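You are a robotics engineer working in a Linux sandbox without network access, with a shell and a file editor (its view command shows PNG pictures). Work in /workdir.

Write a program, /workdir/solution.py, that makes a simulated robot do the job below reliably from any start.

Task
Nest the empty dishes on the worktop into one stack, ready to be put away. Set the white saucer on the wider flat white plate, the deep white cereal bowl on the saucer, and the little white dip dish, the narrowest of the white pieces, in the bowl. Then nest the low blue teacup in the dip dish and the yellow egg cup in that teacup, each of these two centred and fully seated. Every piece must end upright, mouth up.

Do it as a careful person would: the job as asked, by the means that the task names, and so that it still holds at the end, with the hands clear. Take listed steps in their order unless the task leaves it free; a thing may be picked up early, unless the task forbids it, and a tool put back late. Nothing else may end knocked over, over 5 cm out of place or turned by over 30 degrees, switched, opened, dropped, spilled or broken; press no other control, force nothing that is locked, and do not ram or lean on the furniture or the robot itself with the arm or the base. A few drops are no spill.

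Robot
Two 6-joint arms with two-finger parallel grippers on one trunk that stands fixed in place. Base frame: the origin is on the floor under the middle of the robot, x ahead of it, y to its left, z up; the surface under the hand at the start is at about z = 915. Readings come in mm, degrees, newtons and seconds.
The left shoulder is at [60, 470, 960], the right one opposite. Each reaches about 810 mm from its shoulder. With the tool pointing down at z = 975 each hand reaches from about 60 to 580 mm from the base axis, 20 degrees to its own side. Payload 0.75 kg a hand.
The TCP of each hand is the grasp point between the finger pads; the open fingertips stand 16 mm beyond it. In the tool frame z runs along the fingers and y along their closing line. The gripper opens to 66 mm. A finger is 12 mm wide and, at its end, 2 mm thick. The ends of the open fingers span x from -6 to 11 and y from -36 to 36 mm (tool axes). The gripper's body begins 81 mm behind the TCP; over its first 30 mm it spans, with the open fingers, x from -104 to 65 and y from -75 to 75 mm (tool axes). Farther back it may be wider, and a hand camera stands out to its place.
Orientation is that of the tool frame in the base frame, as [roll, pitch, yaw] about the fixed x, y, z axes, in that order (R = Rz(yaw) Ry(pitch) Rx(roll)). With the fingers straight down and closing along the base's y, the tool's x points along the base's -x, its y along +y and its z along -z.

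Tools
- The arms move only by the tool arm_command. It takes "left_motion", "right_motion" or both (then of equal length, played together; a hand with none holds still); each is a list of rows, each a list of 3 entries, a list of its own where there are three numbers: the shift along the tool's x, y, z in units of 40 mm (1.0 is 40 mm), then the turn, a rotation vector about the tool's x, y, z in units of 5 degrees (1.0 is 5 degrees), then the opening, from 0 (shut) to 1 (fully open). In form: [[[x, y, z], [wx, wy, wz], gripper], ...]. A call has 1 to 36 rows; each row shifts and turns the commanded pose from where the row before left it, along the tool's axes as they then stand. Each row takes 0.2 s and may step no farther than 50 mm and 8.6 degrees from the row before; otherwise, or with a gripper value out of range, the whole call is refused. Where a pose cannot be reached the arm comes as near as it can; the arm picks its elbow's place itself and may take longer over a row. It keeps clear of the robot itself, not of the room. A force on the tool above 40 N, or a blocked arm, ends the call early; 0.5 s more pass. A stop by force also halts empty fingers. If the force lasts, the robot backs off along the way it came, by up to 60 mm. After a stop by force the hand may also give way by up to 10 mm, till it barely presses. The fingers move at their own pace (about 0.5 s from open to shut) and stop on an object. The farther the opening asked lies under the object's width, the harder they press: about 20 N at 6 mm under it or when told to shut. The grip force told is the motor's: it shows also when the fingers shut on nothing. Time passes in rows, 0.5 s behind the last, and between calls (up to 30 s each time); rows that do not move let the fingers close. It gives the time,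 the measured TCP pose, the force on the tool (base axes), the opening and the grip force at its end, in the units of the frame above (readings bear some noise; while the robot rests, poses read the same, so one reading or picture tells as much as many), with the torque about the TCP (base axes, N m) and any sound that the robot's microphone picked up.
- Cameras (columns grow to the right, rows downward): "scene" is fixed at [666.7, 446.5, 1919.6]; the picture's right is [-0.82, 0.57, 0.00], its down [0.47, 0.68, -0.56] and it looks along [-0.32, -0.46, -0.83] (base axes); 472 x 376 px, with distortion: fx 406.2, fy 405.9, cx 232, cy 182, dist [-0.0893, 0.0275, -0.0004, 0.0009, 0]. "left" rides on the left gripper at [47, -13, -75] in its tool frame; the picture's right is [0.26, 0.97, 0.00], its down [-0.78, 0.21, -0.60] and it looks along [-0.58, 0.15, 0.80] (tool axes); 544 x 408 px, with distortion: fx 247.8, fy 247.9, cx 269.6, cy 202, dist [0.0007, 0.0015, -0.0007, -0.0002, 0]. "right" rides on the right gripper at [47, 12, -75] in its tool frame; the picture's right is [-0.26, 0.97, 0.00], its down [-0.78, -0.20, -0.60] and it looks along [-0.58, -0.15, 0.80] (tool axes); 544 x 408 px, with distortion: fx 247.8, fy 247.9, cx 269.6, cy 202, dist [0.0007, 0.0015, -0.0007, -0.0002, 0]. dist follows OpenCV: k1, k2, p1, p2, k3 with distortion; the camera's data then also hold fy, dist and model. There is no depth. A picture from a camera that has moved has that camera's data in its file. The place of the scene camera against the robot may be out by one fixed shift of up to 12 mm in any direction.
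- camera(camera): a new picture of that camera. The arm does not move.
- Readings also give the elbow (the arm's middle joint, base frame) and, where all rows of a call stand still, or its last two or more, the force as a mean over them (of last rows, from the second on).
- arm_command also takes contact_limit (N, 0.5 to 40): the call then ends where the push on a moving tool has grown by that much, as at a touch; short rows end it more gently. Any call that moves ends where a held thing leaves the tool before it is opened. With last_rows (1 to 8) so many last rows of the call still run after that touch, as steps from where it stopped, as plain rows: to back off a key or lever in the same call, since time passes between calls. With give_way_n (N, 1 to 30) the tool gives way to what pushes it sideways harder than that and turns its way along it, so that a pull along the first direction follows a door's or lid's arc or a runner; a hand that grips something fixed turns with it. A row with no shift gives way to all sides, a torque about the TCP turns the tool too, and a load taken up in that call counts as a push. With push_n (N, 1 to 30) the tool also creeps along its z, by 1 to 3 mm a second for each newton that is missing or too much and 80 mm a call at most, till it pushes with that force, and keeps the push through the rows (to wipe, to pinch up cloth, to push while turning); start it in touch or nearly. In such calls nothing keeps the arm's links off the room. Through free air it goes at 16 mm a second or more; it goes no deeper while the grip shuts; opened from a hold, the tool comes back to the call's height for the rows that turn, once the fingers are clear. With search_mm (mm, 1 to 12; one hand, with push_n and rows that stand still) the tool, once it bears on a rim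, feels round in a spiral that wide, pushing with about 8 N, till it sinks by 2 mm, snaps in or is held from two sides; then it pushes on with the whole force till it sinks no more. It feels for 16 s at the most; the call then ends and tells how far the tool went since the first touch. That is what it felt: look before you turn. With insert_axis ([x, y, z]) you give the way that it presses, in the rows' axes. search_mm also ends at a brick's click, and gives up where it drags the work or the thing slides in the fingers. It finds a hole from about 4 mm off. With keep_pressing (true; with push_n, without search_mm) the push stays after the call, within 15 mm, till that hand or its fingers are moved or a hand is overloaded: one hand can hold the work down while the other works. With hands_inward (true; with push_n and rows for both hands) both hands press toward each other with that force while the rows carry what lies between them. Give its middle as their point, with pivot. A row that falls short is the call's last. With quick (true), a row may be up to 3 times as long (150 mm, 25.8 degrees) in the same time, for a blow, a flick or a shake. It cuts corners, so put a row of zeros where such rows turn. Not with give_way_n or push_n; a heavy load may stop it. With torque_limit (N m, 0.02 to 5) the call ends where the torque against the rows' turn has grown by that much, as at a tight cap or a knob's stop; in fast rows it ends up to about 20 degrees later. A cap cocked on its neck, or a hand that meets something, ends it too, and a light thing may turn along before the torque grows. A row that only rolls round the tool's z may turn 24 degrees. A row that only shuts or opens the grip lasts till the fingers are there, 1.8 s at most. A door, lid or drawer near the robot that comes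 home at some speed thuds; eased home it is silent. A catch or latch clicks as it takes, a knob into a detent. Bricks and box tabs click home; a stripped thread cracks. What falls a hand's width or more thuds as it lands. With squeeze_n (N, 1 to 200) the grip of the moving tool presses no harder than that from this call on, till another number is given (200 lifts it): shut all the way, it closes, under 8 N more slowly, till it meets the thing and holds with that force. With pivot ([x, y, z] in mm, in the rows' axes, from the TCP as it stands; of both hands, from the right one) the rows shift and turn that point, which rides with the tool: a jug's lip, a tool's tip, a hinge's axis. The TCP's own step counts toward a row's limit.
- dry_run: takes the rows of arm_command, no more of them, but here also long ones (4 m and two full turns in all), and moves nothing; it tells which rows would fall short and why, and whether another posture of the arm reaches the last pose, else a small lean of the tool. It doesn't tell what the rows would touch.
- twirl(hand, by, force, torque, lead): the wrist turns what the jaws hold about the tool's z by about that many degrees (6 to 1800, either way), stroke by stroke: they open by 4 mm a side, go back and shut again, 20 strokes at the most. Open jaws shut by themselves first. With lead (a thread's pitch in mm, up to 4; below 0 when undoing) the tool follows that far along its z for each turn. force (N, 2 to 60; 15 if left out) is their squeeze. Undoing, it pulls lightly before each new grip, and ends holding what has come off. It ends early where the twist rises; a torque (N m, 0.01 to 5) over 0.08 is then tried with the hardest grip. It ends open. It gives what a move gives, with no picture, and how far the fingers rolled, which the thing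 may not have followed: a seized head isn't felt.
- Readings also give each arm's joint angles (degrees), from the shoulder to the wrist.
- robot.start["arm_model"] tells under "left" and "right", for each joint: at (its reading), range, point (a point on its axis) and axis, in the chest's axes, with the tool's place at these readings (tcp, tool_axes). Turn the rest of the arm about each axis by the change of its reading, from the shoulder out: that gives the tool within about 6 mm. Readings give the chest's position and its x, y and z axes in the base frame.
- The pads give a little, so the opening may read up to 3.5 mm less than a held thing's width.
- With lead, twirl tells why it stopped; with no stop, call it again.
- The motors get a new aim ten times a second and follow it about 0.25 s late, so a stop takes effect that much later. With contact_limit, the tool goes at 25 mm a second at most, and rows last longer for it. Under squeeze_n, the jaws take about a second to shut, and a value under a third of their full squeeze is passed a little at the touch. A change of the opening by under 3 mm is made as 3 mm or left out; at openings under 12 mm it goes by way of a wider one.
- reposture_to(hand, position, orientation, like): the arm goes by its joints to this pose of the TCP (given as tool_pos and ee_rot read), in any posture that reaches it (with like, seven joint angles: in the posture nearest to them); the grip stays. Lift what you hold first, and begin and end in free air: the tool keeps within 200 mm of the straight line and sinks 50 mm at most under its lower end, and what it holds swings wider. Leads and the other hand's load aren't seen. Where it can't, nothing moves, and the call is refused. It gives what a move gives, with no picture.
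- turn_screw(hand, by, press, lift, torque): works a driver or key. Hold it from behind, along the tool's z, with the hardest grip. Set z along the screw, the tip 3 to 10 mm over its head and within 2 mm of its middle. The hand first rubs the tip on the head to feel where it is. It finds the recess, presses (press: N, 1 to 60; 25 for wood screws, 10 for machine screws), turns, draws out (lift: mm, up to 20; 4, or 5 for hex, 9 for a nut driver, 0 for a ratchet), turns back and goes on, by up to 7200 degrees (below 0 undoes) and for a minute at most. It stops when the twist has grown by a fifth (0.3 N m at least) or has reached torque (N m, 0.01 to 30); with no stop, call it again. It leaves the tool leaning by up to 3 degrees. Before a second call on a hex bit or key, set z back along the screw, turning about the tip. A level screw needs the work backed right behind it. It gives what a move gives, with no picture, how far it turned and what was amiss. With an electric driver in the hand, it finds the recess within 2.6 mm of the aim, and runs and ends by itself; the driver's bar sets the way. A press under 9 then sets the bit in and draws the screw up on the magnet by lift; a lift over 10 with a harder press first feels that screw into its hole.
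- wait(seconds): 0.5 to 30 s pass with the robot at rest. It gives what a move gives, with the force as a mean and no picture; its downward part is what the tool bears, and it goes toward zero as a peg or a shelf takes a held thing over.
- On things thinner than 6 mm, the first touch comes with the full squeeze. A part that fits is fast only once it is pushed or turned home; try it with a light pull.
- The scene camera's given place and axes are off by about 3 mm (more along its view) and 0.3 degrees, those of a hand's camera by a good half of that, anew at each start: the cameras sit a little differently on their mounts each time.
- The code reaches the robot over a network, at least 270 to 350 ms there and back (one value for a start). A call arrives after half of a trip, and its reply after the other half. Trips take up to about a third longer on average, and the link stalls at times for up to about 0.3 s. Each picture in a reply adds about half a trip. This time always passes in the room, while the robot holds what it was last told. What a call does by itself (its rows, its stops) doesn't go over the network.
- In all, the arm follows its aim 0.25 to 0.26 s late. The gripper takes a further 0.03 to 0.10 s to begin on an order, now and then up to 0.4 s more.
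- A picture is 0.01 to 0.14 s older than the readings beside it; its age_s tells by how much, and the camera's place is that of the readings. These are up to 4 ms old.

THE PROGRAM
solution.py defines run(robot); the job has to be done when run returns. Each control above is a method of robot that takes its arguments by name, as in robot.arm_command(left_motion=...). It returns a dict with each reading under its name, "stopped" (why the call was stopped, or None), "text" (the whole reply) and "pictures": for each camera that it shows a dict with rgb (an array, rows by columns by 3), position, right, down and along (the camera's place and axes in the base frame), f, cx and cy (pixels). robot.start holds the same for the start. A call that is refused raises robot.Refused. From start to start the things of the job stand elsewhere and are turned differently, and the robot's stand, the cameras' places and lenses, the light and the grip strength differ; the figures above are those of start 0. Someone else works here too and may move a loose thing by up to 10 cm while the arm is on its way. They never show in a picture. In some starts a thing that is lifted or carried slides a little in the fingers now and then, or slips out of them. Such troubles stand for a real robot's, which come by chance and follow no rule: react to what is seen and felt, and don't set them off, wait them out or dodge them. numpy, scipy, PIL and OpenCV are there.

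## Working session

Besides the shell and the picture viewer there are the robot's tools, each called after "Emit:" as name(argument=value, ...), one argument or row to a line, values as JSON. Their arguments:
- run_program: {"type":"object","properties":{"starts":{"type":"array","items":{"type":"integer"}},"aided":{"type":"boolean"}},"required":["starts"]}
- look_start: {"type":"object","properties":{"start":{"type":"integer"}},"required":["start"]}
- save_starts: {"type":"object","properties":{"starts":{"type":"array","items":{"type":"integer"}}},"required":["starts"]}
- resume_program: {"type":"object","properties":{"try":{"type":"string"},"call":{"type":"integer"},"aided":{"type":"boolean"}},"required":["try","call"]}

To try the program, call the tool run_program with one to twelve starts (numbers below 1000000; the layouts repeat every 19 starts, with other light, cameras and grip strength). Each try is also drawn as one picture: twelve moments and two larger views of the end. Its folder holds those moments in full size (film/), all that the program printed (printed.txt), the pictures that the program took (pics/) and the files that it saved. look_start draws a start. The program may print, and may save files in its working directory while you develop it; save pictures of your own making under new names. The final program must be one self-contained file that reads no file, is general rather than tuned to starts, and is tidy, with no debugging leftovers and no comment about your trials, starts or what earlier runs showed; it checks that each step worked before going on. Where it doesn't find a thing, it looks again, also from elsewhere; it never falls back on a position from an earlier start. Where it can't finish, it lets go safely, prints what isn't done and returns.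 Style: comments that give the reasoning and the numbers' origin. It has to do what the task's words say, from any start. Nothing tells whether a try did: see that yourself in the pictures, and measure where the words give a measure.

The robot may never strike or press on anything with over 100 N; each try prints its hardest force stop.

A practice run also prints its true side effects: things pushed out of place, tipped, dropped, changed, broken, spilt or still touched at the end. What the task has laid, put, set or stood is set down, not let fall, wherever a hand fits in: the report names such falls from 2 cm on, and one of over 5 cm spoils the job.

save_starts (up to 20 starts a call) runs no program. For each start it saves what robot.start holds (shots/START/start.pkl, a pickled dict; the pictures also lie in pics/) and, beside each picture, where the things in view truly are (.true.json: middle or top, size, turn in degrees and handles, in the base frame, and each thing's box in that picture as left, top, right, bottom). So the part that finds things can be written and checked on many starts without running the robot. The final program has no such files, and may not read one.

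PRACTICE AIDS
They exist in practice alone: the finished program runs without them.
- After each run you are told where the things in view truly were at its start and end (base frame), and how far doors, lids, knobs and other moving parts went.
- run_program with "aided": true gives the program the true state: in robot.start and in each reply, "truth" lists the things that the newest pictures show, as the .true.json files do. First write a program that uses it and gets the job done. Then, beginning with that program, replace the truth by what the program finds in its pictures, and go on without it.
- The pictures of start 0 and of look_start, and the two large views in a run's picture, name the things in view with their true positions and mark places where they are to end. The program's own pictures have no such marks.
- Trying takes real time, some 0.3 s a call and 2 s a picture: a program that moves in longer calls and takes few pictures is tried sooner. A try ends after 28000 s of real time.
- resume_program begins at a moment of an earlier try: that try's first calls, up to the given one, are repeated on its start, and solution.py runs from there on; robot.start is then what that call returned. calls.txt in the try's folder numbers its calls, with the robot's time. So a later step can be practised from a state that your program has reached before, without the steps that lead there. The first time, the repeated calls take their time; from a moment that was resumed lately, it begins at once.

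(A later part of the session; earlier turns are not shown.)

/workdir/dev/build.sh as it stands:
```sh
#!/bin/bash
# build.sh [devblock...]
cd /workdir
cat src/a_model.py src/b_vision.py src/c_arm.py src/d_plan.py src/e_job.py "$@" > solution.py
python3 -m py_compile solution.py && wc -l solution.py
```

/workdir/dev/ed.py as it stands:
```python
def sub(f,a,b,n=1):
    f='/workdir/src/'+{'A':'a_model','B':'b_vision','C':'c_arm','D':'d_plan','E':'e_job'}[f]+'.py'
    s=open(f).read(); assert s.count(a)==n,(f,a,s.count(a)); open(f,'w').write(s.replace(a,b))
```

```bash
cd /workdir/dev && python3 - <<'E'
from ed import sub
sub('D', "HANDLING, RECKLESS = 8, 40\n", """# Plans are compared by a cost that is 1 for a joint at the end of its planned range, or for 12 mm too little room.
HANDLING = 8   # for setting a dish down on the way, where it may tip or slip
RECKLESS = 40  # a move is never worth this, which is 45 mm into a dish's headroom and beyond
""")
E
cd /workdir; cat dev/block_dev.py; dev/build.sh; cp -r src src_v5; awk 'length>125' solution.py | wc -l; awk 'length>120' solution.py | wc -l; python3 -m pyflakes solution.py 2>&1 | head
```

```text
# ======== development only
import pickle,sys,time,traceback
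NAME={'plate':'side plate','bowl':'cereal bowl'}
np.set_printoptions(precision=1,suppress=True,linewidth=200)
def true_mid(t,sh):
    c=np.array(t['centre'],float)
    if t['name']=='teacup':
        a=np.radians(t['yaw']); c[:2]-=13*np.array([np.cos(a),np.sin(a)])
    return c
def box_mid(d): return d.middle
class Spy:
    def __init__(s,robot): s.r=robot; s.Refused=robot.Refused; s.start=robot.start; s.truth={}; s.n=0; s.log=[]; s.last=robot.start; s.take(robot.start); s.f=open('trace.txt','w')
    def take(s,rep):
        for t in rep.get('truth',[]) or []: s.truth[t['name']]=t
    def p(s,*a): print(*a,file=s.f,flush=True)
    def __getattr__(s,name):
        def call(**k):
            if s.n>=520: raise RuntimeError('too many calls')
            rep=getattr(s.r,name)(**k); s.n+=1; s.take(rep)
            if 'left_tool_pos' in rep: s.last=rep
            odd=[l for l in rep.get('text','').split('\n') if not l.startswith(('left_','right_','chest','clock','left joints','right joints','truth')) and 'pics/' not in l and l.strip() and 'stops so far' not in l]
            if odd and name!='camera': s.p('   !!',s.n,' | '.join(odd)[:200],rep.get('left_grip_width'),rep.get('right_grip_width'))
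            return rep
        return call
    def t(s,sh): return s.truth.get(NAME.get(sh.name,sh.name))
    def ts(s,sh):
        t=s.t(sh); return f"{true_mid(t,sh)}t{t.get('tilt')}" if t else '?'
def pack(d): return dict(name=d.shape.name,foot=d.foot,axis=d.axis,doubt=d.doubt,match=d.match,seen=d.seen)
def packv(v): return dict(n=v.picture.get('n'),pose=v.pose,pivot=v.pivot,doubt=v.doubt,scale=v.scale)
SPY=[]; PICS={}; JL=[]
def show(found,tag,given=None,half=None):
    R=SPY[0]; view=found.views[-1]; D=found.dishes; d=D[-1]
    im=view.picture['rgb'][:,:,::-1].copy()
    for x in D:
        for u in (view.project(view.edges(x,D,6*view.scale)[0])+.5)/view.scale-.5: cv2.circle(im,tuple(np.rint(u).astype(int).tolist()),1,(0,0,255) if x is d else (0,160,0),-1)
    cv2.imwrite(f'fit{R.n:03d}_{d.shape.name[:3]}.jpg',im)
    R.log.append(dict(n=R.n,tag=tag,views=[packv(v) for v in found.views],found=[pack(x) for x in D],truth=dict(R.truth),half=half,given=given and (packv(given[0]),[pack(x) for x in given[1]])))
    s=f"  {R.n} {tag} {d.shape.name[:3]} "+' '.join(f'{x.match:.2f}/{x.seen:.1f}' for x in D)+f" t{d.tilt:.1f}"
    if len(D)==1:
        off=(given[0].eye-view.eye)*FLAT if given else 0
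        s+=f" est{(box_mid(d)+off)[:2]} true{R.ts(d.shape)}"
    else:
        rel=box_mid(d)-box_mid(D[-2]); s+=f" rel{rel}"
        if R.t(d.shape) and R.t(D[-2].shape): s+=f" err{rel-true_mid(R.t(d.shape),d.shape)+true_mid(R.t(D[-2].shape),D[-2].shape)} T{R.t(d.shape).get('tilt')}"
    R.p(s)
_locate=locate
def locate(view,dishes,half):
    found=_locate(view,dishes,half); f=sys._getframe(1)
    if f.f_code.co_name=='glance':
        d=found.as_from(view)[-1]; R=SPY[0]; view.picture['n']=R.n; PICS[R.n]=view.picture
        R.log.append(dict(n=R.n,tag='glance',views=[packv(v) for v in found.views],found=[pack(x) for x in found.dishes],truth=dict(R.truth),half=half,given=(packv(view),[pack(x) for x in dishes])))
        if half>100 or found.rating<0.6: R.p(f'  {R.n} glance{half} {d.shape.name[:3]} {found.rating:.2f} {d.match:.2f}/{d.seen:.1f} est{d.foot[:2]} true{R.ts(d.shape)}')
        return found
    while f.f_code.co_name in('<genexpr>','best_of'): f=f.f_back
    if half>100 and dishes[0].shape.tipped and found.rating<0.6: return found
    show(found,f.f_code.co_name[:5].replace('nest','watch') if f.f_code.co_name!='look' else f.f_back.f_code.co_name[:4].replace('face','pick'),(view,dishes),half); return found
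_fitted=Sighting.fitted
def fitted(self,widest=5):
    found=_fitted(self,widest)
    if len(self.views)>1: show(found,'BOTH')
    return found
Sighting.fitted=fitted
_picture=Arm.picture
def picture(self,*a,**k):
    v=_picture(self,*a,**k); v.picture['n']=SPY[0].n; PICS[SPY[0].n]=v.picture; return v
Arm.picture=picture
def state(job):
    R=SPY[0]; return ' '.join(f'{sh.name[:3]}{R.ts(sh)}' for sh in ORDER[max(len(job.top.stack)-2,0):len(job.top.stack)+1])
JOB=[]
_open=Arm.open_to
def open_to(self,opening,steps=1):
    R=SPY[0]
    if opening: R.p('  ',R.n,'seat w',self.width,state(JOB[0]))
    _open(self,opening,steps); R.p('  ',R.n,'open' if opening else 'shut','w',self.width,state(JOB[0]) if opening else R.ts(JOB[0].move.hold.shape))
Arm.open_to=open_to
_let_go=Job.let_go
def let_go(self,*a): _let_go(self,*a); SPY[0].p('  ',SPY[0].n,'out',state(self))
Job.let_go=let_go
_pick=Job.pick
def pick(self,m):
    SPY[0].p('PLAN',SPY[0].n,m.hold.shape.name,m.hold.arm.side,'pitch',m.hold.pitch,'side',m.hold.side,'bearings',m.bearings[0],m.bearings[-1],'cost %.1f'%m.cost,m.goal and (m.goal.foot.round(),round(m.goal.tilt)),'handle',self.top.handle)
    _pick(self,m); SPY[0].p('  ',SPY[0].n,'lifted w',m.hold.arm.width,SPY[0].ts(m.hold.shape))
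Job.pick=pick
_tip=Job.tip_back
def tip_back(self,cup):
    SPY[0].p('PLAN',SPY[0].n,'tip back',SPY[0].ts(TEACUP)); _tip(self,cup); SPY[0].p('  ',SPY[0].n,'out',SPY[0].ts(TEACUP))
Job.tip_back=tip_back
_step=Job.step
def step(self):
    if self.top.stack and not self.unsure and not self.move: SPY[0].p('STACK',' '.join(f'{self.top.fault(d,u):.2f}' for u,d in zip(self.top.stack,self.top.stack[1:])),'|',' '.join(SPY[0].ts(d.shape) for d in self.top.stack))
    return _step(self)
Job.step=step
_follow=Arm.follow
def follow(self,postures):
    q0=self.posture; p0=self.play.copy()
    _follow(self,postures)
    JL.append(dict(n=self.robot.n,side=self.side,cmd=self.command,q=self.joints(self.reading),goal=postures[-1]-self.offsets,q0=q0-self.offsets,play0=p0,play=self.play.copy(),load=self.load.shape.name if self.load else None,rows=len(postures),dp=(self.tool(postures[-1])-self.pose)[:3,3],F=self.robot.last.get(self.side+'_ft_force'),offsets=self.offsets,fn=sys._getframe(1).f_code.co_name))
Arm.follow=follow
_init=Job.__init__
def init(self,robot): _init(self,robot); JOB.append(self)
Job.__init__=init
_run=run
def run(robot):
    R=Spy(robot); SPY.append(R); t0=time.time()
    import builtins
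    globals()['print']=lambda *a,**k:(builtins.print(*a,**k), None if 'file' in k else builtins.print('##',R.n,*a,file=R.f,flush=True))
    try: _run(R)
    except Exception as e:
        R.p(traceback.format_exc()[-900:]); builtins.print('ENDED',repr(e))
    finally:
        R.p('calls',R.n,'real',round(time.time()-t0),'cpu',round(time.process_time()))
        for p in PICS.values(): p['rgb']=cv2.imencode('.png',p['rgb'])[1]
        pickle.dump((R.log,PICS),open('log.pkl','wb')); pickle.dump(JL,open('joints.pkl','wb'))
1578 solution.py
0
8
python3.13: No module named pyflakes
```

Emit:
run_program(
  starts=[95,96,97,98,99,100,101,102,103,104,105,106],
)

```text
start 95: the program ran to its end; ended at 482 s after 217 calls; force stops 0; side effects: none; picture: runs/021_start95/film.png
truly, at the start (base frame, mm): saucer middle [435.0, 256.0, 925.0], turned 111.0 degrees; side plate middle [312.0, -138.0, 925.0], turned 7.0 degrees; cereal bowl middle [364.0, -496.0, 949.0], turned -12.0 degrees; dip dish middle [497.0, -333.0, 930.0], turned 86.0 degrees; teacup middle [485.0, 70.0, 946.0], turned -159.0 degrees; egg cup middle [666.0, -251.0, 946.0], turned -85.0 degrees; dish brush middle [530.0, 530.0, 935.0], turned 88.0 degrees
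truly, at the end (base frame, mm): saucer middle [306.0, -137.0, 931.0], turned 66.0 degrees; side plate middle [307.0, -136.0, 925.0], turned 5.0 degrees; cereal bowl middle [307.0, -137.0, 961.0], turned 32.0 degrees; dip dish middle [306.0, -132.0, 950.0], turned 94.0 degrees; teacup middle [300.0, -127.0, 976.0], turned 147.0 degrees; egg cup middle [310.0, -133.0, 983.0], turned -66.0 degrees
truly, parts that move: kettle switch turns from 0 (shut) to 14 (open) degrees: 0 at the start, 0 to 0 on the way, 0 at the end; kettle lid turns from 0 (shut) to 82 (open) degrees: -0 at the start, -0 to -0 on the way, -0 at the end; spray bottle trigger turns from 0 (shut) to 20 (open) degrees: -0 at the start, -0 to -0 on the way, -0 at the end
All six dishes are nested.

start 96: the program ran to its end; ended at 558 s after 251 calls; force stops 0; side effects: none; picture: runs/021_start96/film.png
truly, at the start (base frame, mm): saucer middle [345.0, 379.0, 925.0], turned 3.0 degrees; side plate middle [321.0, 39.0, 925.0], turned -5.0 degrees; cereal bowl middle [409.0, -341.0, 949.0], turned 22.0 degrees; dip dish middle [490.0, -172.0, 930.0], turned -104.0 degrees; teacup middle [501.0, 327.0, 946.0], turned -73.0 degrees; egg cup middle [664.0, -84.0, 946.0], turned -176.0 degrees
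truly, at the end (base frame, mm): saucer middle [320.0, 38.0, 931.0], turned -7.0 degrees; side plate middle [321.0, 39.0, 925.0], turned -5.0 degrees; cereal bowl middle [322.0, 41.0, 961.0], turned 67.0 degrees; dip dish middle [322.0, 46.0, 950.0], turned -76.0 degrees; teacup middle [323.0, 37.0, 977.0], turned -85.0 degrees; egg cup middle [322.0, 49.0, 983.0], turned 176.0 degrees; dish brush middle [530.0, 680.0, 935.0], turned 88.0 degrees; blue dish cloth middle [566.0, -636.0, 919.0], its own corners [[584.0, -639.0, 917.0], [485.0, -705.0, 919.0], [630.0, -693.0, 916.0], [623.0, -548.0, 918.0]], 73% lying open
truly, parts that move: kettle lid turns from 0 (shut) to 82 (open) degrees: -0 at the start, -0 to -0 on the way, -0 at the end; kettle switch turns from 0 (shut) to 14 (open) degrees: 0 at the start, 0 to 0 on the way, 0 at the end; spray bottle trigger turns from 0 (shut) to 20 (open) degrees: -0 at the start, -0 to -0 on the way, -0 at the end; second drawer slides from 0 (shut) to 575 (open) mm: 0 at the start, 0 to 0 on the way, 0 at the end; left base cupboard door turns from 0 (shut) to 108 (open) degrees: 0 at the start, 0 to 0 on the way, 0 at the end
All six dishes are nested.

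start 97: the program ran to its end; ended at 587 s after 267 calls; force stops 0; side effects: none; picture: runs/021_start97/film.png
truly, at the start (base frame, mm): saucer middle [315.0, 353.0, 925.0], turned 67.0 degrees; side plate middle [408.0, -22.0, 925.0], turned 173.0 degrees; cereal bowl middle [386.0, -251.0, 949.0], turned 170.0 degrees; dip dish middle [577.0, -387.0, 930.0], turned -128.0 degrees; teacup middle [427.0, 163.0, 946.0], turned -161.0 degrees; egg cup middle [674.0, -140.0, 946.0], turned 126.0 degrees; dish brush middle [530.0, 630.0, 935.0], turned 88.0 degrees
truly, at the end (base frame, mm): saucer middle [404.0, -23.0, 931.0], turned 6.0 degrees; side plate middle [406.0, -21.0, 925.0], turned 173.0 degrees; cereal bowl middle [408.0, -22.0, 961.0], turned 172.0 degrees; dip dish middle [414.0, -20.0, 951.0], turned -97.0 degrees; teacup middle [406.0, -18.0, 976.0], turned 160.0 degrees; egg cup middle [418.0, -22.0, 983.0], turned 110.0 degrees
truly, parts that move: top drawer slides from 0 (shut) to 575 (open) mm: 0 at the start, 0 to 0 on the way, 0 at the end; kettle switch turns from 0 (shut) to 14 (open) degrees: 0 at the start, 0 to 0 on the way, 0 at the end; spray bottle trigger turns from 0 (shut) to 20 (open) degrees: -0 at the start, -0 to -0 on the way, -0 at the end; kettle lid turns from 0 (shut) to 82 (open) degrees: -0 at the start, -0 to -0 on the way, -0 at the end; second drawer slides from 0 (shut) to 575 (open) mm: 0 at the start, 0 to 0 on the way, 0 at the end; left base cupboard door turns from 0 (shut) to 108 (open) degrees: 0 at the start, 0 to 0 on the way, 0 at the end
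Setback: the dip dish is not where it was
All six dishes are nested.

start 98: the program ran to its end; ended at 612 s after 277 calls; force stops 0; side effects: none; picture: runs/021_start98/film.png
truly, at the start (base frame, mm): saucer middle [472.0, 218.0, 925.0], turned -97.0 degrees; side plate middle [470.0, 11.0, 925.0], turned -174.0 degrees; cereal bowl middle [401.0, -270.0, 949.0], turned 176.0 degrees; dip dish middle [598.0, -242.0, 930.0], turned 121.0 degrees; teacup middle [582.0, 373.0, 946.0], turned -176.0 degrees; egg cup middle [727.0, -163.0, 946.0], turned -116.0 degrees
truly, at the end (base frame, mm): saucer middle [456.0, 17.0, 931.0], turned -115.0 degrees; side plate middle [454.0, 19.0, 925.0], turned -173.0 degrees; cereal bowl middle [458.0, 19.0, 961.0], turned 180.0 degrees; dip dish middle [458.0, 24.0, 950.0], turned 177.0 degrees; teacup middle [451.0, 28.0, 977.0], turned 158.0 degrees; egg cup middle [462.0, 23.0, 983.0], turned -145.0 degrees
truly, parts that move: kettle lid turns from 0 (shut) to 82 (open) degrees: -0 at the start, -0 to -0 on the way, -0 at the end; kettle switch turns from 0 (shut) to 14 (open) degrees: 0 at the start, 0 to 0 on the way, 0 at the end; top drawer slides from 0 (shut) to 575 (open) mm: 0 at the start, 0 to 0 on the way, 0 at the end; spray bottle trigger turns from 0 (shut) to 20 (open) degrees: -0 at the start, -0 to -0 on the way, -0 at the end
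Setback: the saucer is not where it was
All six dishes are nested.

start 99: the program ran to its end; ended at 578 s after 249 calls; force stops 0; side effects: none; picture: runs/021_start99/film.png
truly, at the start (base frame, mm): saucer middle [402.0, 337.0, 925.0], turned -142.0 degrees; side plate middle [449.0, 23.0, 925.0], turned -158.0 degrees; cereal bowl middle [402.0, -330.0, 949.0], turned -113.0 degrees; dip dish middle [669.0, -256.0, 930.0], turned -94.0 degrees; teacup middle [590.0, 300.0, 946.0], turned 63.0 degrees; egg cup middle [695.0, -107.0, 946.0], turned 122.0 degrees
truly, at the end (base frame, mm): saucer middle [452.0, 27.0, 931.0], turned 179.0 degrees; side plate middle [450.0, 26.0, 925.0], turned -155.0 degrees; cereal bowl middle [454.0, 29.0, 961.0], turned -114.0 degrees; dip dish middle [457.0, 30.0, 950.0], turned -65.0 degrees; teacup middle [464.0, 34.0, 977.0], turned 26.0 degrees; egg cup middle [453.0, 28.0, 983.0], turned 132.0 degrees
truly, parts that move: top drawer slides from 0 (shut) to 575 (open) mm: 0 at the start, 0 to 0 on the way, 0 at the end; kettle switch turns from 0 (shut) to 14 (open) degrees: 0 at the start, 0 to 0 on the way, 0 at the end; kettle lid turns from 0 (shut) to 82 (open) degrees: -0 at the start, -0 to -0 on the way, -0 at the end; spray bottle trigger turns from 0 (shut) to 20 (open) degrees: -0 at the start, -0 to -0 on the way, -0 at the end; second drawer slides from 0 (shut) to 575 (open) mm: 0 at the start, 0 to 0 on the way, 0 at the end; left base cupboard door turns from 0 (shut) to 108 (open) degrees: 0 at the start, 0 to 0 on the way, 0 at the end
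All six dishes are nested.

start 100: the program ran to its end; ended at 575 s after 244 calls; force stops 0; side effects: none; picture: runs/021_start100/film.png
truly, at the start (base frame, mm): saucer middle [286.0, 313.0, 925.0], turned -177.0 degrees; side plate middle [304.0, 105.0, 925.0], turned -90.0 degrees; cereal bowl middle [363.0, -138.0, 949.0], turned -15.0 degrees; dip dish middle [564.0, -50.0, 930.0], turned -72.0 degrees; teacup middle [508.0, 207.0, 946.0], turned -31.0 degrees; egg cup middle [661.0, -106.0, 946.0], turned 19.0 degrees
truly, at the end (base frame, mm): saucer middle [307.0, 105.0, 931.0], turned -176.0 degrees; side plate middle [304.0, 105.0, 925.0], turned -90.0 degrees; cereal bowl middle [310.0, 108.0, 961.0], turned -18.0 degrees; dip dish middle [310.0, 113.0, 950.0], turned -46.0 degrees; teacup middle [319.0, 111.0, 976.0], turned -24.0 degrees; egg cup middle [307.0, 117.0, 983.0], turned 14.0 degrees; blue dish cloth middle [566.0, -586.0, 919.0], its own corners [[584.0, -589.0, 917.0], [485.0, -655.0, 919.0], [631.0, -643.0, 916.0], [623.0, -498.0, 918.0]], 73% lying open
truly, parts that move: kettle switch turns from 0 (shut) to 14 (open) degrees: 0 at the start, 0 to 0 on the way, 0 at the end; kettle lid turns from 0 (shut) to 82 (open) degrees: -0 at the start, -0 to -0 on the way, -0 at the end; spray bottle trigger turns from 0 (shut) to 20 (open) degrees: -0 at the start, -0 to -0 on the way, -0 at the end; left base cupboard door turns from 0 (shut) to 108 (open) degrees: 0 at the start, 0 to 0 on the way, 0 at the end
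All six dishes are nested.

start 101: the program ran to its end; ended at 545 s after 243 calls; force stops 0; side effects: none; picture: runs/021_start101/film.png
truly, at the start (base frame, mm): saucer middle [338.0, 231.0, 925.0], turned -4.0 degrees; side plate middle [407.0, -8.0, 925.0], turned 136.0 degrees; cereal bowl middle [377.0, -322.0, 949.0], turned 137.0 degrees; dip dish middle [541.0, -315.0, 930.0], turned 92.0 degrees; teacup middle [515.0, 276.0, 946.0], turned 0.0 degrees; egg cup middle [685.0, -81.0, 946.0], turned -153.0 degrees; dish brush middle [580.0, 680.0, 935.0], turned 88.0 degrees
truly, at the end (base frame, mm): saucer middle [405.0, 5.0, 931.0], turned -3.0 degrees; side plate middle [405.0, 4.0, 925.0], turned 138.0 degrees; cereal bowl middle [409.0, 4.0, 961.0], turned 147.0 degrees; dip dish middle [411.0, 7.0, 950.0], turned 143.0 degrees; teacup middle [416.0, 1.0, 976.0], turned -37.0 degrees; egg cup middle [405.0, 9.0, 982.0], turned -171.0 degrees
truly, parts that move: kettle lid turns from 0 (shut) to 82 (open) degrees: -0 at the start, -0 to -0 on the way, -0 at the end; kettle switch turns from 0 (shut) to 14 (open) degrees: 0 at the start, 0 to 0 on the way, 0 at the end; spray bottle trigger turns from 0 (shut) to 20 (open) degrees: -0 at the start, -0 to -0 on the way, -0 at the end; left base cupboard door turns from 0 (shut) to 108 (open) degrees: 0 at the start, 0 to 0 on the way, 0 at the end
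All six dishes are nested.

start 102: the program ran to its end; ended at 606 s after 265 calls; force stops 0; side effects: none; picture: runs/021_start102/film.png
truly, at the start (base frame, mm): saucer middle [489.0, 351.0, 925.0], turned 82.0 degrees; side plate middle [416.0, -102.0, 925.0], turned -92.0 degrees; cereal bowl middle [391.0, -316.0, 949.0], turned 74.0 degrees; dip dish middle [560.0, -372.0, 930.0], turned -13.0 degrees; teacup middle [566.0, 187.0, 946.0], turned -31.0 degrees; egg cup middle [687.0, -178.0, 946.0], turned -19.0 degrees; dish brush middle [580.0, 630.0, 935.0], turned 88.0 degrees
truly, at the end (base frame, mm): saucer middle [414.0, -99.0, 931.0], turned 41.0 degrees; side plate middle [416.0, -102.0, 925.0], turned -92.0 degrees; cereal bowl middle [417.0, -100.0, 961.0], turned 80.0 degrees; dip dish middle [421.0, -102.0, 950.0], turned 17.0 degrees; teacup middle [426.0, -109.0, 977.0], turned -54.0 degrees; egg cup middle [418.0, -98.0, 983.0], turned -29.0 degrees
truly, parts that move: top drawer slides from 0 (shut) to 575 (open) mm: 0 at the start, 0 to 0 on the way, 0 at the end; kettle switch turns from 0 (shut) to 14 (open) degrees: 0 at the start, 0 to 0 on the way, 0 at the end; kettle lid turns from 0 (shut) to 82 (open) degrees: -0 at the start, -0 to -0 on the way, -0 at the end; second drawer slides from 0 (shut) to 575 (open) mm: 0 at the start, 0 to 0 on the way, 0 at the end; left base cupboard door turns from 0 (shut) to 108 (open) degrees: 0 at the start, 0 to 0 on the way, 0 at the end; spray bottle trigger turns from 0 (shut) to 20 (open) degrees: -0 at the start, -0 to -0 on the way, -0 at the end
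All six dishes are nested.

start 103: the program ran to its end; ended at 654 s after 283 calls; force stops 0; side effects: none; picture: runs/021_start103/film.png
truly, at the start (base frame, mm): saucer middle [381.0, 340.0, 925.0], turned -98.0 degrees; side plate middle [480.0, -80.0, 925.0], turned -90.0 degrees; cereal bowl middle [373.0, -407.0, 949.0], turned -83.0 degrees; dip dish middle [624.0, -369.0, 930.0], turned 88.0 degrees; teacup middle [585.0, 110.0, 946.0], turned -84.0 degrees; egg cup middle [541.0, -224.0, 946.0], turned -1.0 degrees; dish brush middle [580.0, 580.0, 935.0], turned 88.0 degrees
truly, at the end (base frame, mm): saucer middle [482.0, -81.0, 931.0], turned -108.0 degrees; side plate middle [480.0, -80.0, 925.0], turned -90.0 degrees; cereal bowl middle [483.0, -82.0, 961.0], turned -79.0 degrees; dip dish middle [483.0, -87.0, 950.0], turned 136.0 degrees; teacup middle [478.0, -94.0, 977.0], turned -139.0 degrees; egg cup middle [488.0, -87.0, 983.0], turned -1.0 degrees; dish brush middle [580.0, 580.0, 935.0], turned 88.0 degrees
truly, parts that move: top drawer slides from 0 (shut) to 575 (open) mm: 0 at the start, 0 to 0 on the way, 0 at the end; kettle switch turns from 0 (shut) to 14 (open) degrees: 0 at the start, 0 to 0 on the way, 0 at the end; kettle lid turns from 0 (shut) to 82 (open) degrees: -0 at the start, -0 to -0 on the way, -0 at the end; spray bottle trigger turns from 0 (shut) to 20 (open) degrees: -0 at the start, -0 to -0 on the way, -0 at the end; second drawer slides from 0 (shut) to 575 (open) mm: 0 at the start, 0 to 0 on the way, 0 at the end; left base cupboard door turns from 0 (shut) to 108 (open) degrees: 0 at the start, 0 to 0 on the way, 0 at the end
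Setback: the teacup is not where it was
All six dishes are nested.

start 104: the program ran to its end; ended at 624 s after 264 calls; force stops 0; side effects: none; picture: runs/021_start104/film.png
truly, at the start (base frame, mm): saucer middle [326.0, 157.0, 925.0], turned -6.0 degrees; side plate middle [480.0, -180.0, 925.0], turned -90.0 degrees; cereal bowl middle [400.0, -392.0, 949.0], turned 15.0 degrees; dip dish middle [604.0, -377.0, 930.0], turned -13.0 degrees; teacup middle [560.0, 16.0, 946.0], turned 142.0 degrees; egg cup middle [771.0, -242.0, 946.0], turned 21.0 degrees; dish brush middle [580.0, 480.0, 935.0], turned 88.0 degrees
truly, at the end (base frame, mm): saucer middle [480.0, -179.0, 931.0], turned 16.0 degrees; side plate middle [480.0, -180.0, 925.0], turned -90.0 degrees; cereal bowl middle [481.0, -178.0, 961.0], turned 21.0 degrees; dip dish middle [480.0, -178.0, 950.0], turned -16.0 degrees; teacup middle [472.0, -175.0, 977.0], turned 156.0 degrees; egg cup middle [484.0, -181.0, 983.0], turned 43.0 degrees; dish brush middle [580.0, 480.0, 935.0], turned 88.0 degrees
truly, parts that move: spray bottle trigger turns from 0 (shut) to 20 (open) degrees: -0 at the start, -0 to -0 on the way, -0 at the end; kettle lid turns from 0 (shut) to 82 (open) degrees: -0 at the start, -0 to -0 on the way, -0 at the end; kettle switch turns from 0 (shut) to 14 (open) degrees: 0 at the start, 0 to 0 on the way, 0 at the end
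All six dishes are nested.

start 105: the program ran to its end; ended at 480 s after 214 calls; force stops 0; side effects: none; picture: runs/021_start105/film.png
truly, at the start (base frame, mm): saucer middle [297.0, 235.0, 925.0], turned 43.0 degrees; side plate middle [358.0, -91.0, 925.0], turned 73.0 degrees; cereal bowl middle [339.0, -372.0, 949.0], turned 79.0 degrees; dip dish middle [524.0, -287.0, 930.0], turned 139.0 degrees; teacup middle [472.0, 153.0, 946.0], turned -99.0 degrees; egg cup middle [652.0, -301.0, 946.0], turned 163.0 degrees; dish brush middle [530.0, 530.0, 935.0], turned 88.0 degrees; top drawer middle [521.0, 420.0, 790.0], slid to 0.0 (shut 0.0, open 575.0)
truly, at the end (base frame, mm): saucer middle [356.0, -91.0, 931.0], turned 32.0 degrees; side plate middle [358.0, -91.0, 925.0], turned 74.0 degrees; cereal bowl middle [359.0, -91.0, 961.0], turned 83.0 degrees; dip dish middle [356.0, -87.0, 950.0], turned 142.0 degrees; teacup middle [351.0, -92.0, 976.0], turned -141.0 degrees; egg cup middle [361.0, -84.0, 982.0], turned -176.0 degrees; dish brush middle [530.0, 530.0, 935.0], turned 88.0 degrees
truly, parts that move: top drawer slides from 0 (shut) to 575 (open) mm: 0 at the start, 0 to 0 on the way, 0 at the end; kettle switch turns from 0 (shut) to 14 (open) degrees: 0 at the start, 0 to 0 on the way, 0 at the end; spray bottle trigger turns from 0 (shut) to 20 (open) degrees: -0 at the start, -0 to -0 on the way, -0 at the end; kettle lid turns from 0 (shut) to 82 (open) degrees: -0 at the start, -0 to -0 on the way, -0 at the end; second drawer slides from 0 (shut) to 575 (open) mm: 0 at the start, 0 to 0 on the way, 0 at the end; left base cupboard door turns from 0 (shut) to 108 (open) degrees: 0 at the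 start, 0 to 0 on the way, 0 at the end
All six dishes are nested.

start 106: the program ran to its end; ended at 547 s after 238 calls; force stops 0; side effects: none; picture: runs/021_start106/film.png
truly, at the start (base frame, mm): saucer middle [321.0, 223.0, 925.0], turned 4.0 degrees; side plate middle [420.0, -58.0, 925.0], turned -1.0 degrees; cereal bowl middle [324.0, -408.0, 949.0], turned -158.0 degrees; dip dish middle [576.0, -309.0, 930.0], turned 103.0 degrees; teacup middle [494.0, 276.0, 946.0], turned -158.0 degrees; egg cup middle [614.0, -157.0, 946.0], turned 26.0 degrees; dish brush middle [530.0, 630.0, 935.0], turned 88.0 degrees
truly, at the end (base frame, mm): saucer middle [416.0, -57.0, 931.0], turned -35.0 degrees; side plate middle [416.0, -58.0, 925.0], turned -2.0 degrees; cereal bowl middle [418.0, -56.0, 961.0], turned -143.0 degrees; dip dish middle [416.0, -52.0, 950.0], turned 145.0 degrees; teacup middle [409.0, -51.0, 976.0], turned 170.0 degrees; egg cup middle [421.0, -53.0, 982.0], turned 45.0 degrees; dish brush middle [530.0, 630.0, 935.0], turned 88.0 degrees
truly, parts that move: kettle switch turns from 0 (shut) to 14 (open) degrees: 0 at the start, 0 to 0 on the way, 0 at the end; kettle lid turns from 0 (shut) to 82 (open) degrees: -0 at the start, -0 to -0 on the way, -0 at the end; spray bottle trigger turns from 0 (shut) to 20 (open) degrees: -0 at the start, -0 to -0 on the way, -0 at the end; top drawer slides from 0 (shut) to 575 (open) mm: 0 at the start, 0 to 0 on the way, 0 at the end; left base cupboard door turns from 0 (shut) to 108 (open) degrees: 0 at the start, 0 to 0 on the way, 0 at the end
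Setback: the saucer is not where it was
All six dishes are nested.
```

```bash
cd /workdir; ls runs/021_start98 runs/021_start98/film; head -c 1500 runs/021_start98/printed.txt; head -30 runs/021_start98/calls.txt; ls runs/021_start98/pics | head -20; ls dev
```

```text
runs/021_start98:
calls.txt
film
film.png
pics
printed.txt
solution.py

runs/021_start98/film:
00_0s.png
01_45s.png
02_81s.png
03_106s.png
04_140s.png
05_203s.png
06_279s.png
07_357s.png
08_463s.png
09_499s.png
10_552s.png
11_612s.png
Setback: the saucer is not where it was
All six dishes are nested.
1 0.9 s reposture_to
2 1.9 s arm_command
3 6.8 s arm_command
4 7.8 s reposture_to
5 8.8 s arm_command
6 13.6 s arm_command
7 13.9 s camera
8 25.1 s arm_command
9 27.4 s arm_command
10 27.8 s camera
11 37.9 s arm_command
12 40.4 s arm_command
13 45.0 s arm_command
14 45.3 s camera
15 49.9 s arm_command
16 50.2 s camera
17 54.2 s arm_command
18 54.5 s camera
19 58.9 s arm_command
20 66.9 s arm_command
21 67.2 s camera
22 74.0 s arm_command
23 74.3 s camera
24 78.3 s arm_command
25 78.6 s camera
26 81.1 s arm_command
27 81.5 s camera
28 87.2 s arm_command
29 87.5 s camera
30 90.4 s arm_command
000_left.json
000_left.png
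000_right.json
000_right.png
000_scene.json
000_scene.png
009_scene.json
009_scene.png
013_right.json
013_right.png
019_left.json
019_left.png
021_left.json
021_left.png
024_left.json
024_left.png
029_right.json
029_right.png
032_right.json
032_right.png
__pycache__
block_dev.py
block_exp1.py
block_finger.py
block_force.py
block_pinch.py
block_probe.py
block_resume.py
brief.sh
build.sh
core.py
ed.py
fit0.pkl
fit0.py
layout.py
lib.py
load.py
mont.py
poses.pkl
rect.py
replay.py
scenes0.png
scenes1.png
sheet.py
showlog.py
strips.py
t.png
tab.py
tbare.py
tbias.py
tcal.py
tcarried.py
tcheck.py
tcol.py
tcup.py
tdbg.py
tdbg2.py
tegg.py
terr.py
tf2.py
tfinger.py
tforce.py
tfric.py
tgiven.py
thand.py
tj.py
tlearn.py
tlie.py
tlieplan.py
tout.py
tplan.py
tpush.py
trelay.py
tring.py
tscene.py
tseat.py
tstat.py
tsurvey.py
ttri.py
twatch.py
tzoom.py
v.png
v1.png
vis0.py
vision.py
zoom.py
```

View /workdir/runs/021_start98/film.png

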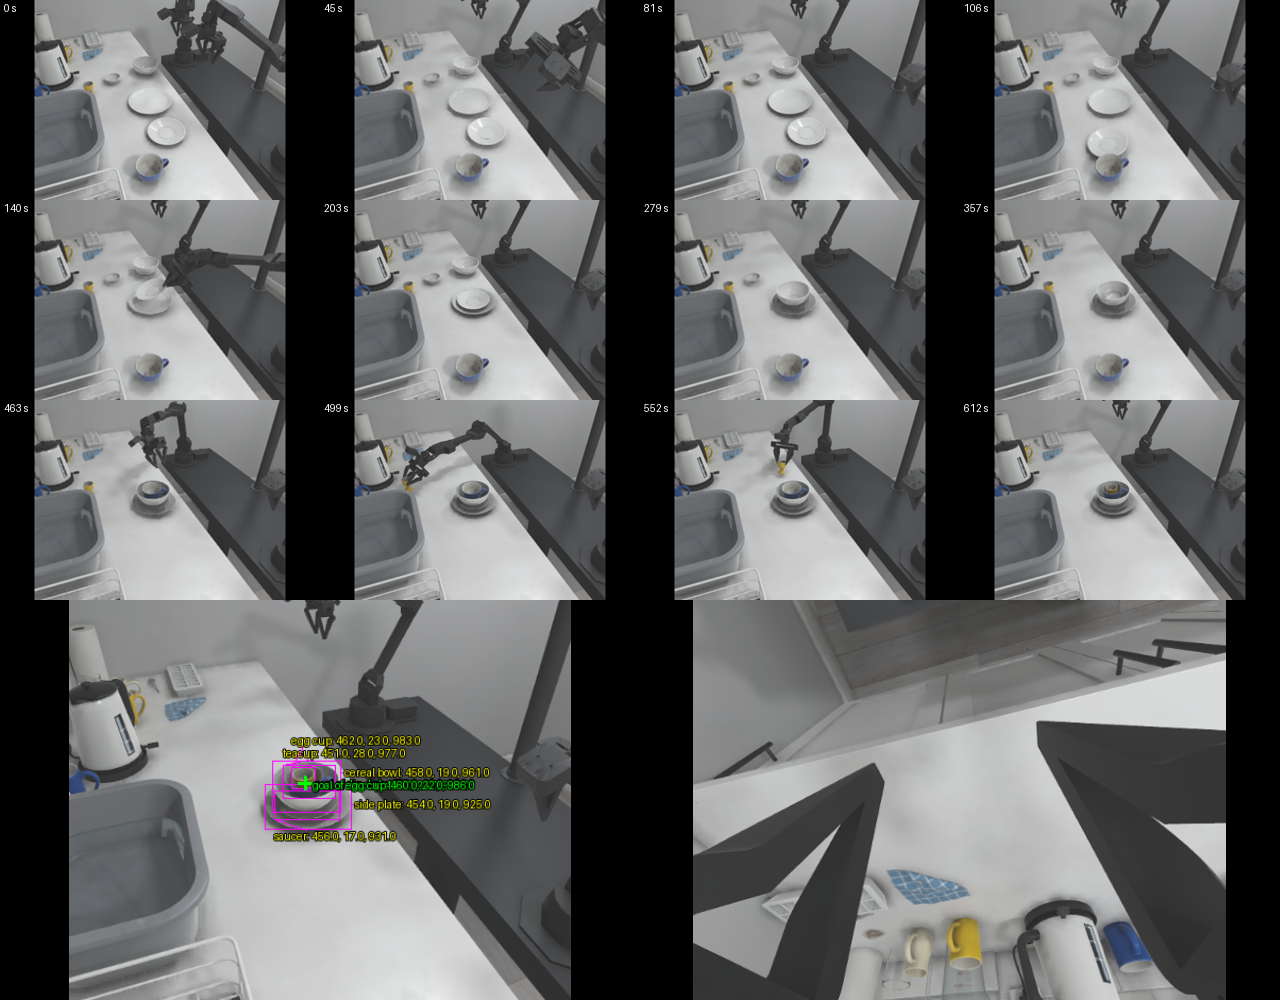

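```bash
cd /workdir; cat > dev/ends.py <<'E'
"""ends.py: rows 'start  saucer plate bowl dip teacup(x y z yaw) egg' on stdin"""
import sys,numpy as np
for line in sys.stdin:
    v=np.array(line.split(),float)
    if not len(v): continue
    s,sa,pl,bo,di,te,yaw,eg=v[0],v[1:4],v[4:7],v[7:10],v[10:13],v[13:16].copy(),v[16],v[17:20]
    te[:2]-=13*np.array([np.cos(np.radians(yaw)),np.sin(np.radians(yaw))])
    d=lambda a,b:f'{np.hypot(*(a-b)[:2]):4.1f}/{(a-b)[2]:3.0f}'
    print(int(s),'sau',d(sa,pl),'bowl',d(bo,sa),'dip',d(di,bo),'cup',d(te,di),'egg',d(eg,te),'egg-dip',d(eg,di))
E
python3 dev/ends.py <<'E'
95 306 -137 931 307 -136 925 307 -137 961 306 -132 950 300 -127 976 147 310 -133 983
96 320 38 931 321 39 925 322 41 961 322 46 950 323 37 977 -85 322 49 983
97 404 -23 931 406 -21 925 408 -22 961 414 -20 951 406 -18 976 160 418 -22 983
98 456 17 931 454 19 925 458 19 961 458 24 950 451 28 977 158 462 23 983
99 452 27 931 450 26 925 454 29 961 457 30 950 464 34 977 26 453 28 983
100 307 105 931 304 105 925 310 108 961 310 113 950 319 111 976 -24 307 117 983
101 405 5 931 405 4 925 409 4 961 411 7 950 416 1 976 -37 405 9 982
102 414 -99 931 416 -102 925 417 -100 961 421 -102 950 426 -109 977 -54 418 -98 983
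103 482 -81 931 480 -80 925 483 -82 961 483 -87 950 478 -94 977 -139 488 -87 983
104 480 -179 931 480 -180 925 481 -178 961 480 -178 950 472 -175 977 156 484 -181 983
105 356 -91 931 358 -91 925 359 -91 961 356 -87 950 351 -92 976 -141 361 -84 982
106 416 -57 931 416 -58 925 418 -56 961 416 -52 950 409 -51 976 170 421 -53 982
E
python3 - <<'E'
import cv2
im=cv2.imread('/workdir/runs/021_start98/film.png')[720:860,240:520]
a=cv2.resize(im,None,fx=4,fy=4,interpolation=cv2.INTER_CUBIC)
cv2.imwrite('/workdir/dev/v.png',a)
E
ls runs/021_start98/pics | tail -8; cat shots/0/pics/000_scene.true.json | head -c 2500
```

```text
95 sau  1.4/  6 bowl  1.0/ 30 dip  5.1/-11 cup  5.3/ 26 egg  1.4/  7 egg-dip  4.1/ 33
96 sau  1.4/  6 bowl  3.6/ 30 dip  5.0/-11 cup  4.0/ 27 egg  1.0/  6 egg-dip  3.0/ 33
97 sau  2.8/  6 bowl  4.1/ 30 dip  6.3/-10 cup  4.9/ 25 egg  0.5/  7 egg-dip  4.5/ 32
98 sau  2.8/  6 bowl  2.8/ 30 dip  5.0/-11 cup  5.1/ 27 egg  1.1/  6 egg-dip  4.1/ 33
99 sau  2.2/  6 bowl  2.8/ 30 dip  3.2/-11 cup  5.0/ 27 egg  0.7/  6 egg-dip  4.5/ 33
100 sau  3.0/  6 bowl  4.2/ 30 dip  5.0/-11 cup  4.4/ 26 egg  0.7/  7 egg-dip  5.0/ 33
101 sau  1.0/  6 bowl  4.1/ 30 dip  3.6/-11 cup  5.7/ 26 egg  0.6/  6 egg-dip  6.3/ 32
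102 sau  3.6/  6 bowl  3.2/ 30 dip  4.5/-11 cup  4.4/ 27 egg  0.6/  6 egg-dip  5.0/ 33
103 sau  2.2/  6 bowl  1.4/ 30 dip  5.0/-11 cup  5.0/ 27 egg  1.5/  6 egg-dip  5.0/ 33
104 sau  1.0/  6 bowl  1.4/ 30 dip  1.0/-11 cup  4.5/ 27 egg  0.7/  6 egg-dip  5.0/ 33
105 sau  2.0/  6 bowl  3.0/ 30 dip  5.0/-11 cup  6.0/ 26 egg  0.2/  6 egg-dip  5.8/ 32
106 sau  1.0/  6 bowl  2.2/ 30 dip  4.5/-11 cup  5.9/ 26 egg  0.8/  6 egg-dip  5.1/ 32
301_left.json
301_left.png
305_left.json
305_left.png
312_left.json
312_left.png
315_right.json
315_right.png
{"time_s": 0.0, "things": [{"name": "saucer", "centre": [435.0, 256.0, 925.0], "size": [150.0, 148.0, 20.0], "yaw": 111.0, "tilt": 0, "foot_top_z": [915.0, 935.0], "box": [235, 277, 297, 340]}, {"name": "side plate", "centre": [312.0, -138.0, 925.0], "size": [200.0, 197.0, 20.0], "yaw": 7.0, "tilt": 0, "foot_top_z": [915.0, 935.0], "box": [183, 147, 252, 202]}, {"name": "cereal bowl", "centre": [364.0, -496.0, 949.0], "size": [150.0, 148.0, 68.0], "yaw": -12.0, "tilt": 0, "foot_top_z": [915.0, 983.0], "box": [119, 82, 166, 120]}, {"name": "dip dish", "centre": [497.0, -333.0, 930.0], "size": [85.0, 83.0, 30.0], "yaw": 86.0, "tilt": 0, "foot_top_z": [915.0, 945.0], "box": [117, 146, 144, 170]}, {"name": "teacup", "centre": [485.0, 70.0, 946.0], "size": [112.0, 86.0, 62.0], "yaw": -159.0, "tilt": 0, "foot_top_z": [915.0, 977.0], "handles": [[436.0, 51.0, 955.0]], "box": [185, 238, 221, 276]}, {"name": "egg cup", "centre": [666.0, -251.0, 946.0], "size": [50.0, 50.0, 62.0], "yaw": -85.0, "tilt": 0, "foot_top_z": [915.0, 977.0], "box": [77, 189, 100, 212]}, {"name": "dish brush", "centre": [530.0, 530.0, 935.0], "size": [250.0, 50.0, 39.0], "yaw": 88.0, "tilt": 0, "foot_top_z": [915.0, 954.0], "handles": [[528.0, 465.0, 928.0]]}]}
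```

View /workdir/dev/v.png

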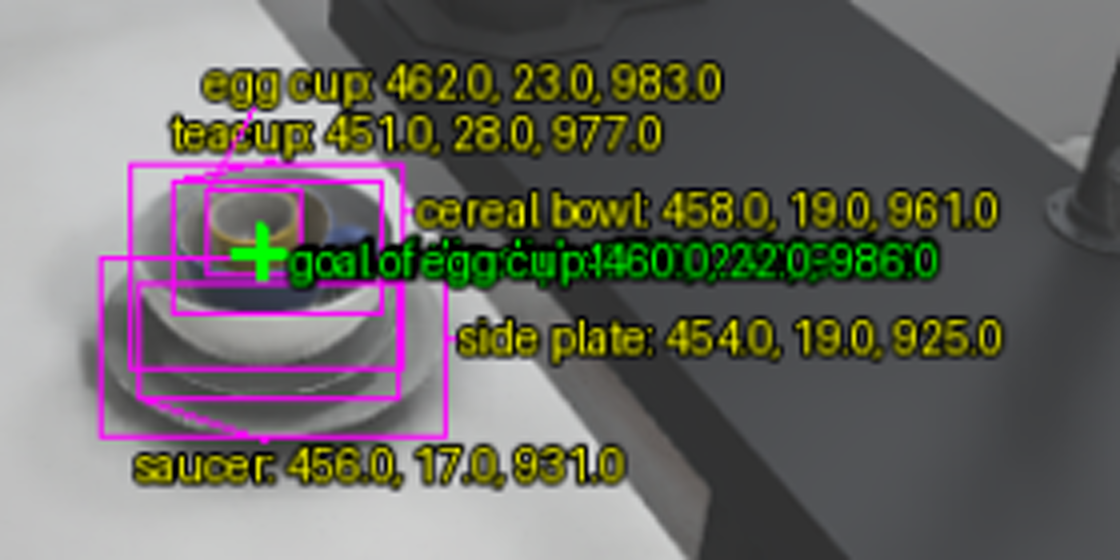

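```bash
cd /workdir; cp solution.py dev/final_021.py; for s in 82 93; do echo == $s; awk '/PLAN.*saucer/{p=1} /PLAN.*bowl/{p=0} p' runs/020_start$s/trace.txt | cut -c1-200; done; cat dev/tpush.py | head -40
```

```text
== 82
PLAN 23 saucer right pitch 0 side -1 bearings 250 280 cost 2.1 None handle 350
  25 pick sau 0.89/0.9 t0.0 est[353.8 226.5] true[338. 231. 925.]t0
  27 pick sau 0.22/0.7 t0.0 est[348.5 229.7] true[372. 317. 925.]t0
## 27 Setback: the saucer is not where it was
   28 seat w 66.1 pla[407.  -8. 925.]t0 sau[372. 317. 925.]t0
   31 open w 66.1 pla[407.  -8. 925.]t0 sau[372. 317. 925.]t0
   33 out pla[407.  -8. 925.]t0 sau[372. 317. 925.]t0
  38 exam sau 0.19/0.8 t0.0 est[388.4 261.3] true[372. 317. 925.]t0
  38 exam sau 1.11/0.8 t0.0 est[377.9 317.2] true[372. 317. 925.]t0
STACK  | [407.  -8. 925.]t0
PLAN 40 saucer left pitch 0 side -1 bearings 190 160 cost 2.4 None handle 350
  42 pick sau 0.68/0.9 t0.0 est[387.2 318.6] true[372. 317. 925.]t0
  44 pick sau 0.74/0.8 t0.0 est[386.6 316.1] true[372. 317. 925.]t0
   49 shut w 4.5 [376. 317. 928.]t6
   51 lifted w 2.2 [ 376.  317. 1038.]t18
  56 exam sau 1.02/0.6 0.90/0.9 t18.9 rel[-9.3  3.6 55.7] err[ 1.7  1.6 -3.3] T20
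  58 exam sau 0.94/0.4 0.82/0.9 t19.7 rel[-12.8   7.1  57. ] err[-0.8  5.1 -3. ] T20
  58 BOTH sau 0.94/0.5 0.84/0.8 t20.2 rel[-10.3   2.3  61.4] err[1.7 0.3 1.4] T20
  61 watch sau 0.91/0.4 0.88/0.7 t20.3 rel[-5.7  0.9 37.8] err[ 0.3 -0.1  1.8] T20
  64 watch sau 0.81/0.5 0.93/0.9 t19.7 rel[-5.1  1.6 22.6] err[-0.1 -0.4  3.6] T20
   66 seat w 4.5 pla[407.  -8. 925.]t0 sau[407.  -8. 933.]t4
   68 open w 13.4 pla[406.  -8. 927.]t3 sau[404.  -8. 933.]t3
   70 out pla[392.  -1. 925.]t0 sau[390.  -1. 931.]t0
  73 exam sau 0.93/0.9 1.08/1.0 t2.0 rel[-3.3  0.3  9. ] err[-0.3 -0.7  3. ] T0
  76 exam sau 0.81/0.8 1.11/0.9 t1.7 rel[-3.1  0.4  7.7] err[-0.1 -0.6  1.7] T0
  76 BOTH sau 0.84/0.9 1.09/1.0 t1.4 rel[-3.7  0.5  9.3] err[-0.7 -0.5  3.3] T0
STACK 0.55 | [384.   1. 925.]t0 [381.   2. 931.]t0
== 93
PLAN 22 saucer left pitch 0 side -1 bearings 200 170 cost 2.3 None handle 105
  24 pick sau 0.90/0.8 t0.0 est[354.4 356.1] true[345. 342. 925.]t0
  26 pick sau 0.89/0.8 t0.0 est[353.7 352.5] true[345. 342. 925.]t0
   31 shut w 5.6 [348. 343. 926.]t3
   32 lifted w 2.0 [ 344.  342. 1006.]t20
  37 exam sau 1.01/0.6 0.94/0.9 t21.1 rel[-10.3   1.3  81. ] err[2.7 1.3 2. ] T20
  39 exam sau 1.04/0.6 0.90/0.9 t21.1 rel[-9.4 -0.3 80.3] err[ 3.6 -0.3  0.3] T20
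  39 BOTH sau 1.02/0.6 0.92/0.9 t21.0 rel[-10.9   0.   81.7] err[2.1 0.  1.7] T20
  43 watch sau 1.02/0.7 0.78/0.9 t21.6 rel[-9.1 -1.9 39. ] err[-1.1 -1.9  4. ] T20
  46 watch sau 0.80/0.6 0.86/0.8 t21.7 rel[-7.2 -0.3 41.8] err[-3.2 -3.3  4.8] T20
  48 watch sau 0.53/0.6 0.86/0.8 t22.2 rel[-8.1  0.  40.8] err[-5.1 -4.   5.8] T20
  51 watch sau 0.44/0.8 0.90/0.8 t22.7 rel[-8.6 -1.4 25. ] err[-6.6 -5.4  6. ] T20
   53 seat w 5.6 pla[463. 114. 925.]t0 sau[469. 116. 931.]t0
   55 open w 12.9 pla[463. 114. 927.]t2 sau[466. 117. 933.]t2
   57 out pla[441. 120. 925.]t0 sau[439. 124. 931.]t0
  60 exam sau 0.75/0.8 1.12/1.0 t1.0 rel[-3.3  2.3  7.3] err[ 0.7 -1.7  1.3] T0
  62 exam sau 0.97/0.8 1.06/0.9 t0.7 rel[-3.7  4.2  6.6] err[0.3 0.2 0.6] T0
  62 BOTH sau 0.99/0.8 1.08/0.9 t0.8 rel[-3.2  4.2  6. ] err[ 0.8  0.2 -0. ] T0
STACK 0.38 | [437. 121. 925.]t0 [433. 125. 931.]t0
import pickle,numpy as np,glob,sys,re
np.set_printoptions(precision=1,suppress=True)
N=['side plate','saucer','cereal bowl','dip dish','teacup','egg cup']
for r in sorted(glob.glob('/workdir/runs/%s*'%sys.argv[1])):
    try: log,P=pickle.load(open(r+'/log.pkl','rb'))
    except Exception as e: continue
    plans=[(int(m[1]),m[2],m[3]) for m in re.finditer(r'PLAN (\d+) (.*?) ((?:left|right).*?) cost',open(r+'/trace.txt').read())]
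    print(r[-7:]); prev=None
    for e in log:
        t=e['truth']
        if prev and e['n']!=prev['n']:
            cur=[p for p in plans if p[0]<=e['n']]
            if cur:
                k=[n.split()[-1] for n in N].index(cur[-1][1].split()[-1])
                mv=[(n.split()[-1],np.array(t[n]['centre'][:2])-prev['truth'][n]['centre'][:2]) for n in N[:k] if n in t and n in prev['truth']]
                mv=[(n,v) for n,v in mv if np.linalg.norm(v)>3.5]
                if mv: print('   ',prev['n'],prev['tag'],'->',e['n'],e['tag'],cur[-1][1:],' '.join(f'{n}{v}' for n,v in mv))
        prev=e
```

```bash
cd /workdir; dev/build.sh dev/block_dev.py; cat dev/brief.sh
```

```text
1693 solution.py
#!/bin/bash
# brief.sh run...   condensed trace
for r in "$@"; do echo "=== $r"; head -400 runs/$r/trace.txt | grep -E "^##|^PLAN| out |stopped|^calls|Error|lifted|BOTH.*T[0-9]+$" | grep -v BOTH | sed -E 's/ +/ /g; s/\. / /g; s/\.\]/]/g; s/bearings/b/; s/ handle.*//; s/ cost / c/' | cut -c1-150; done
```

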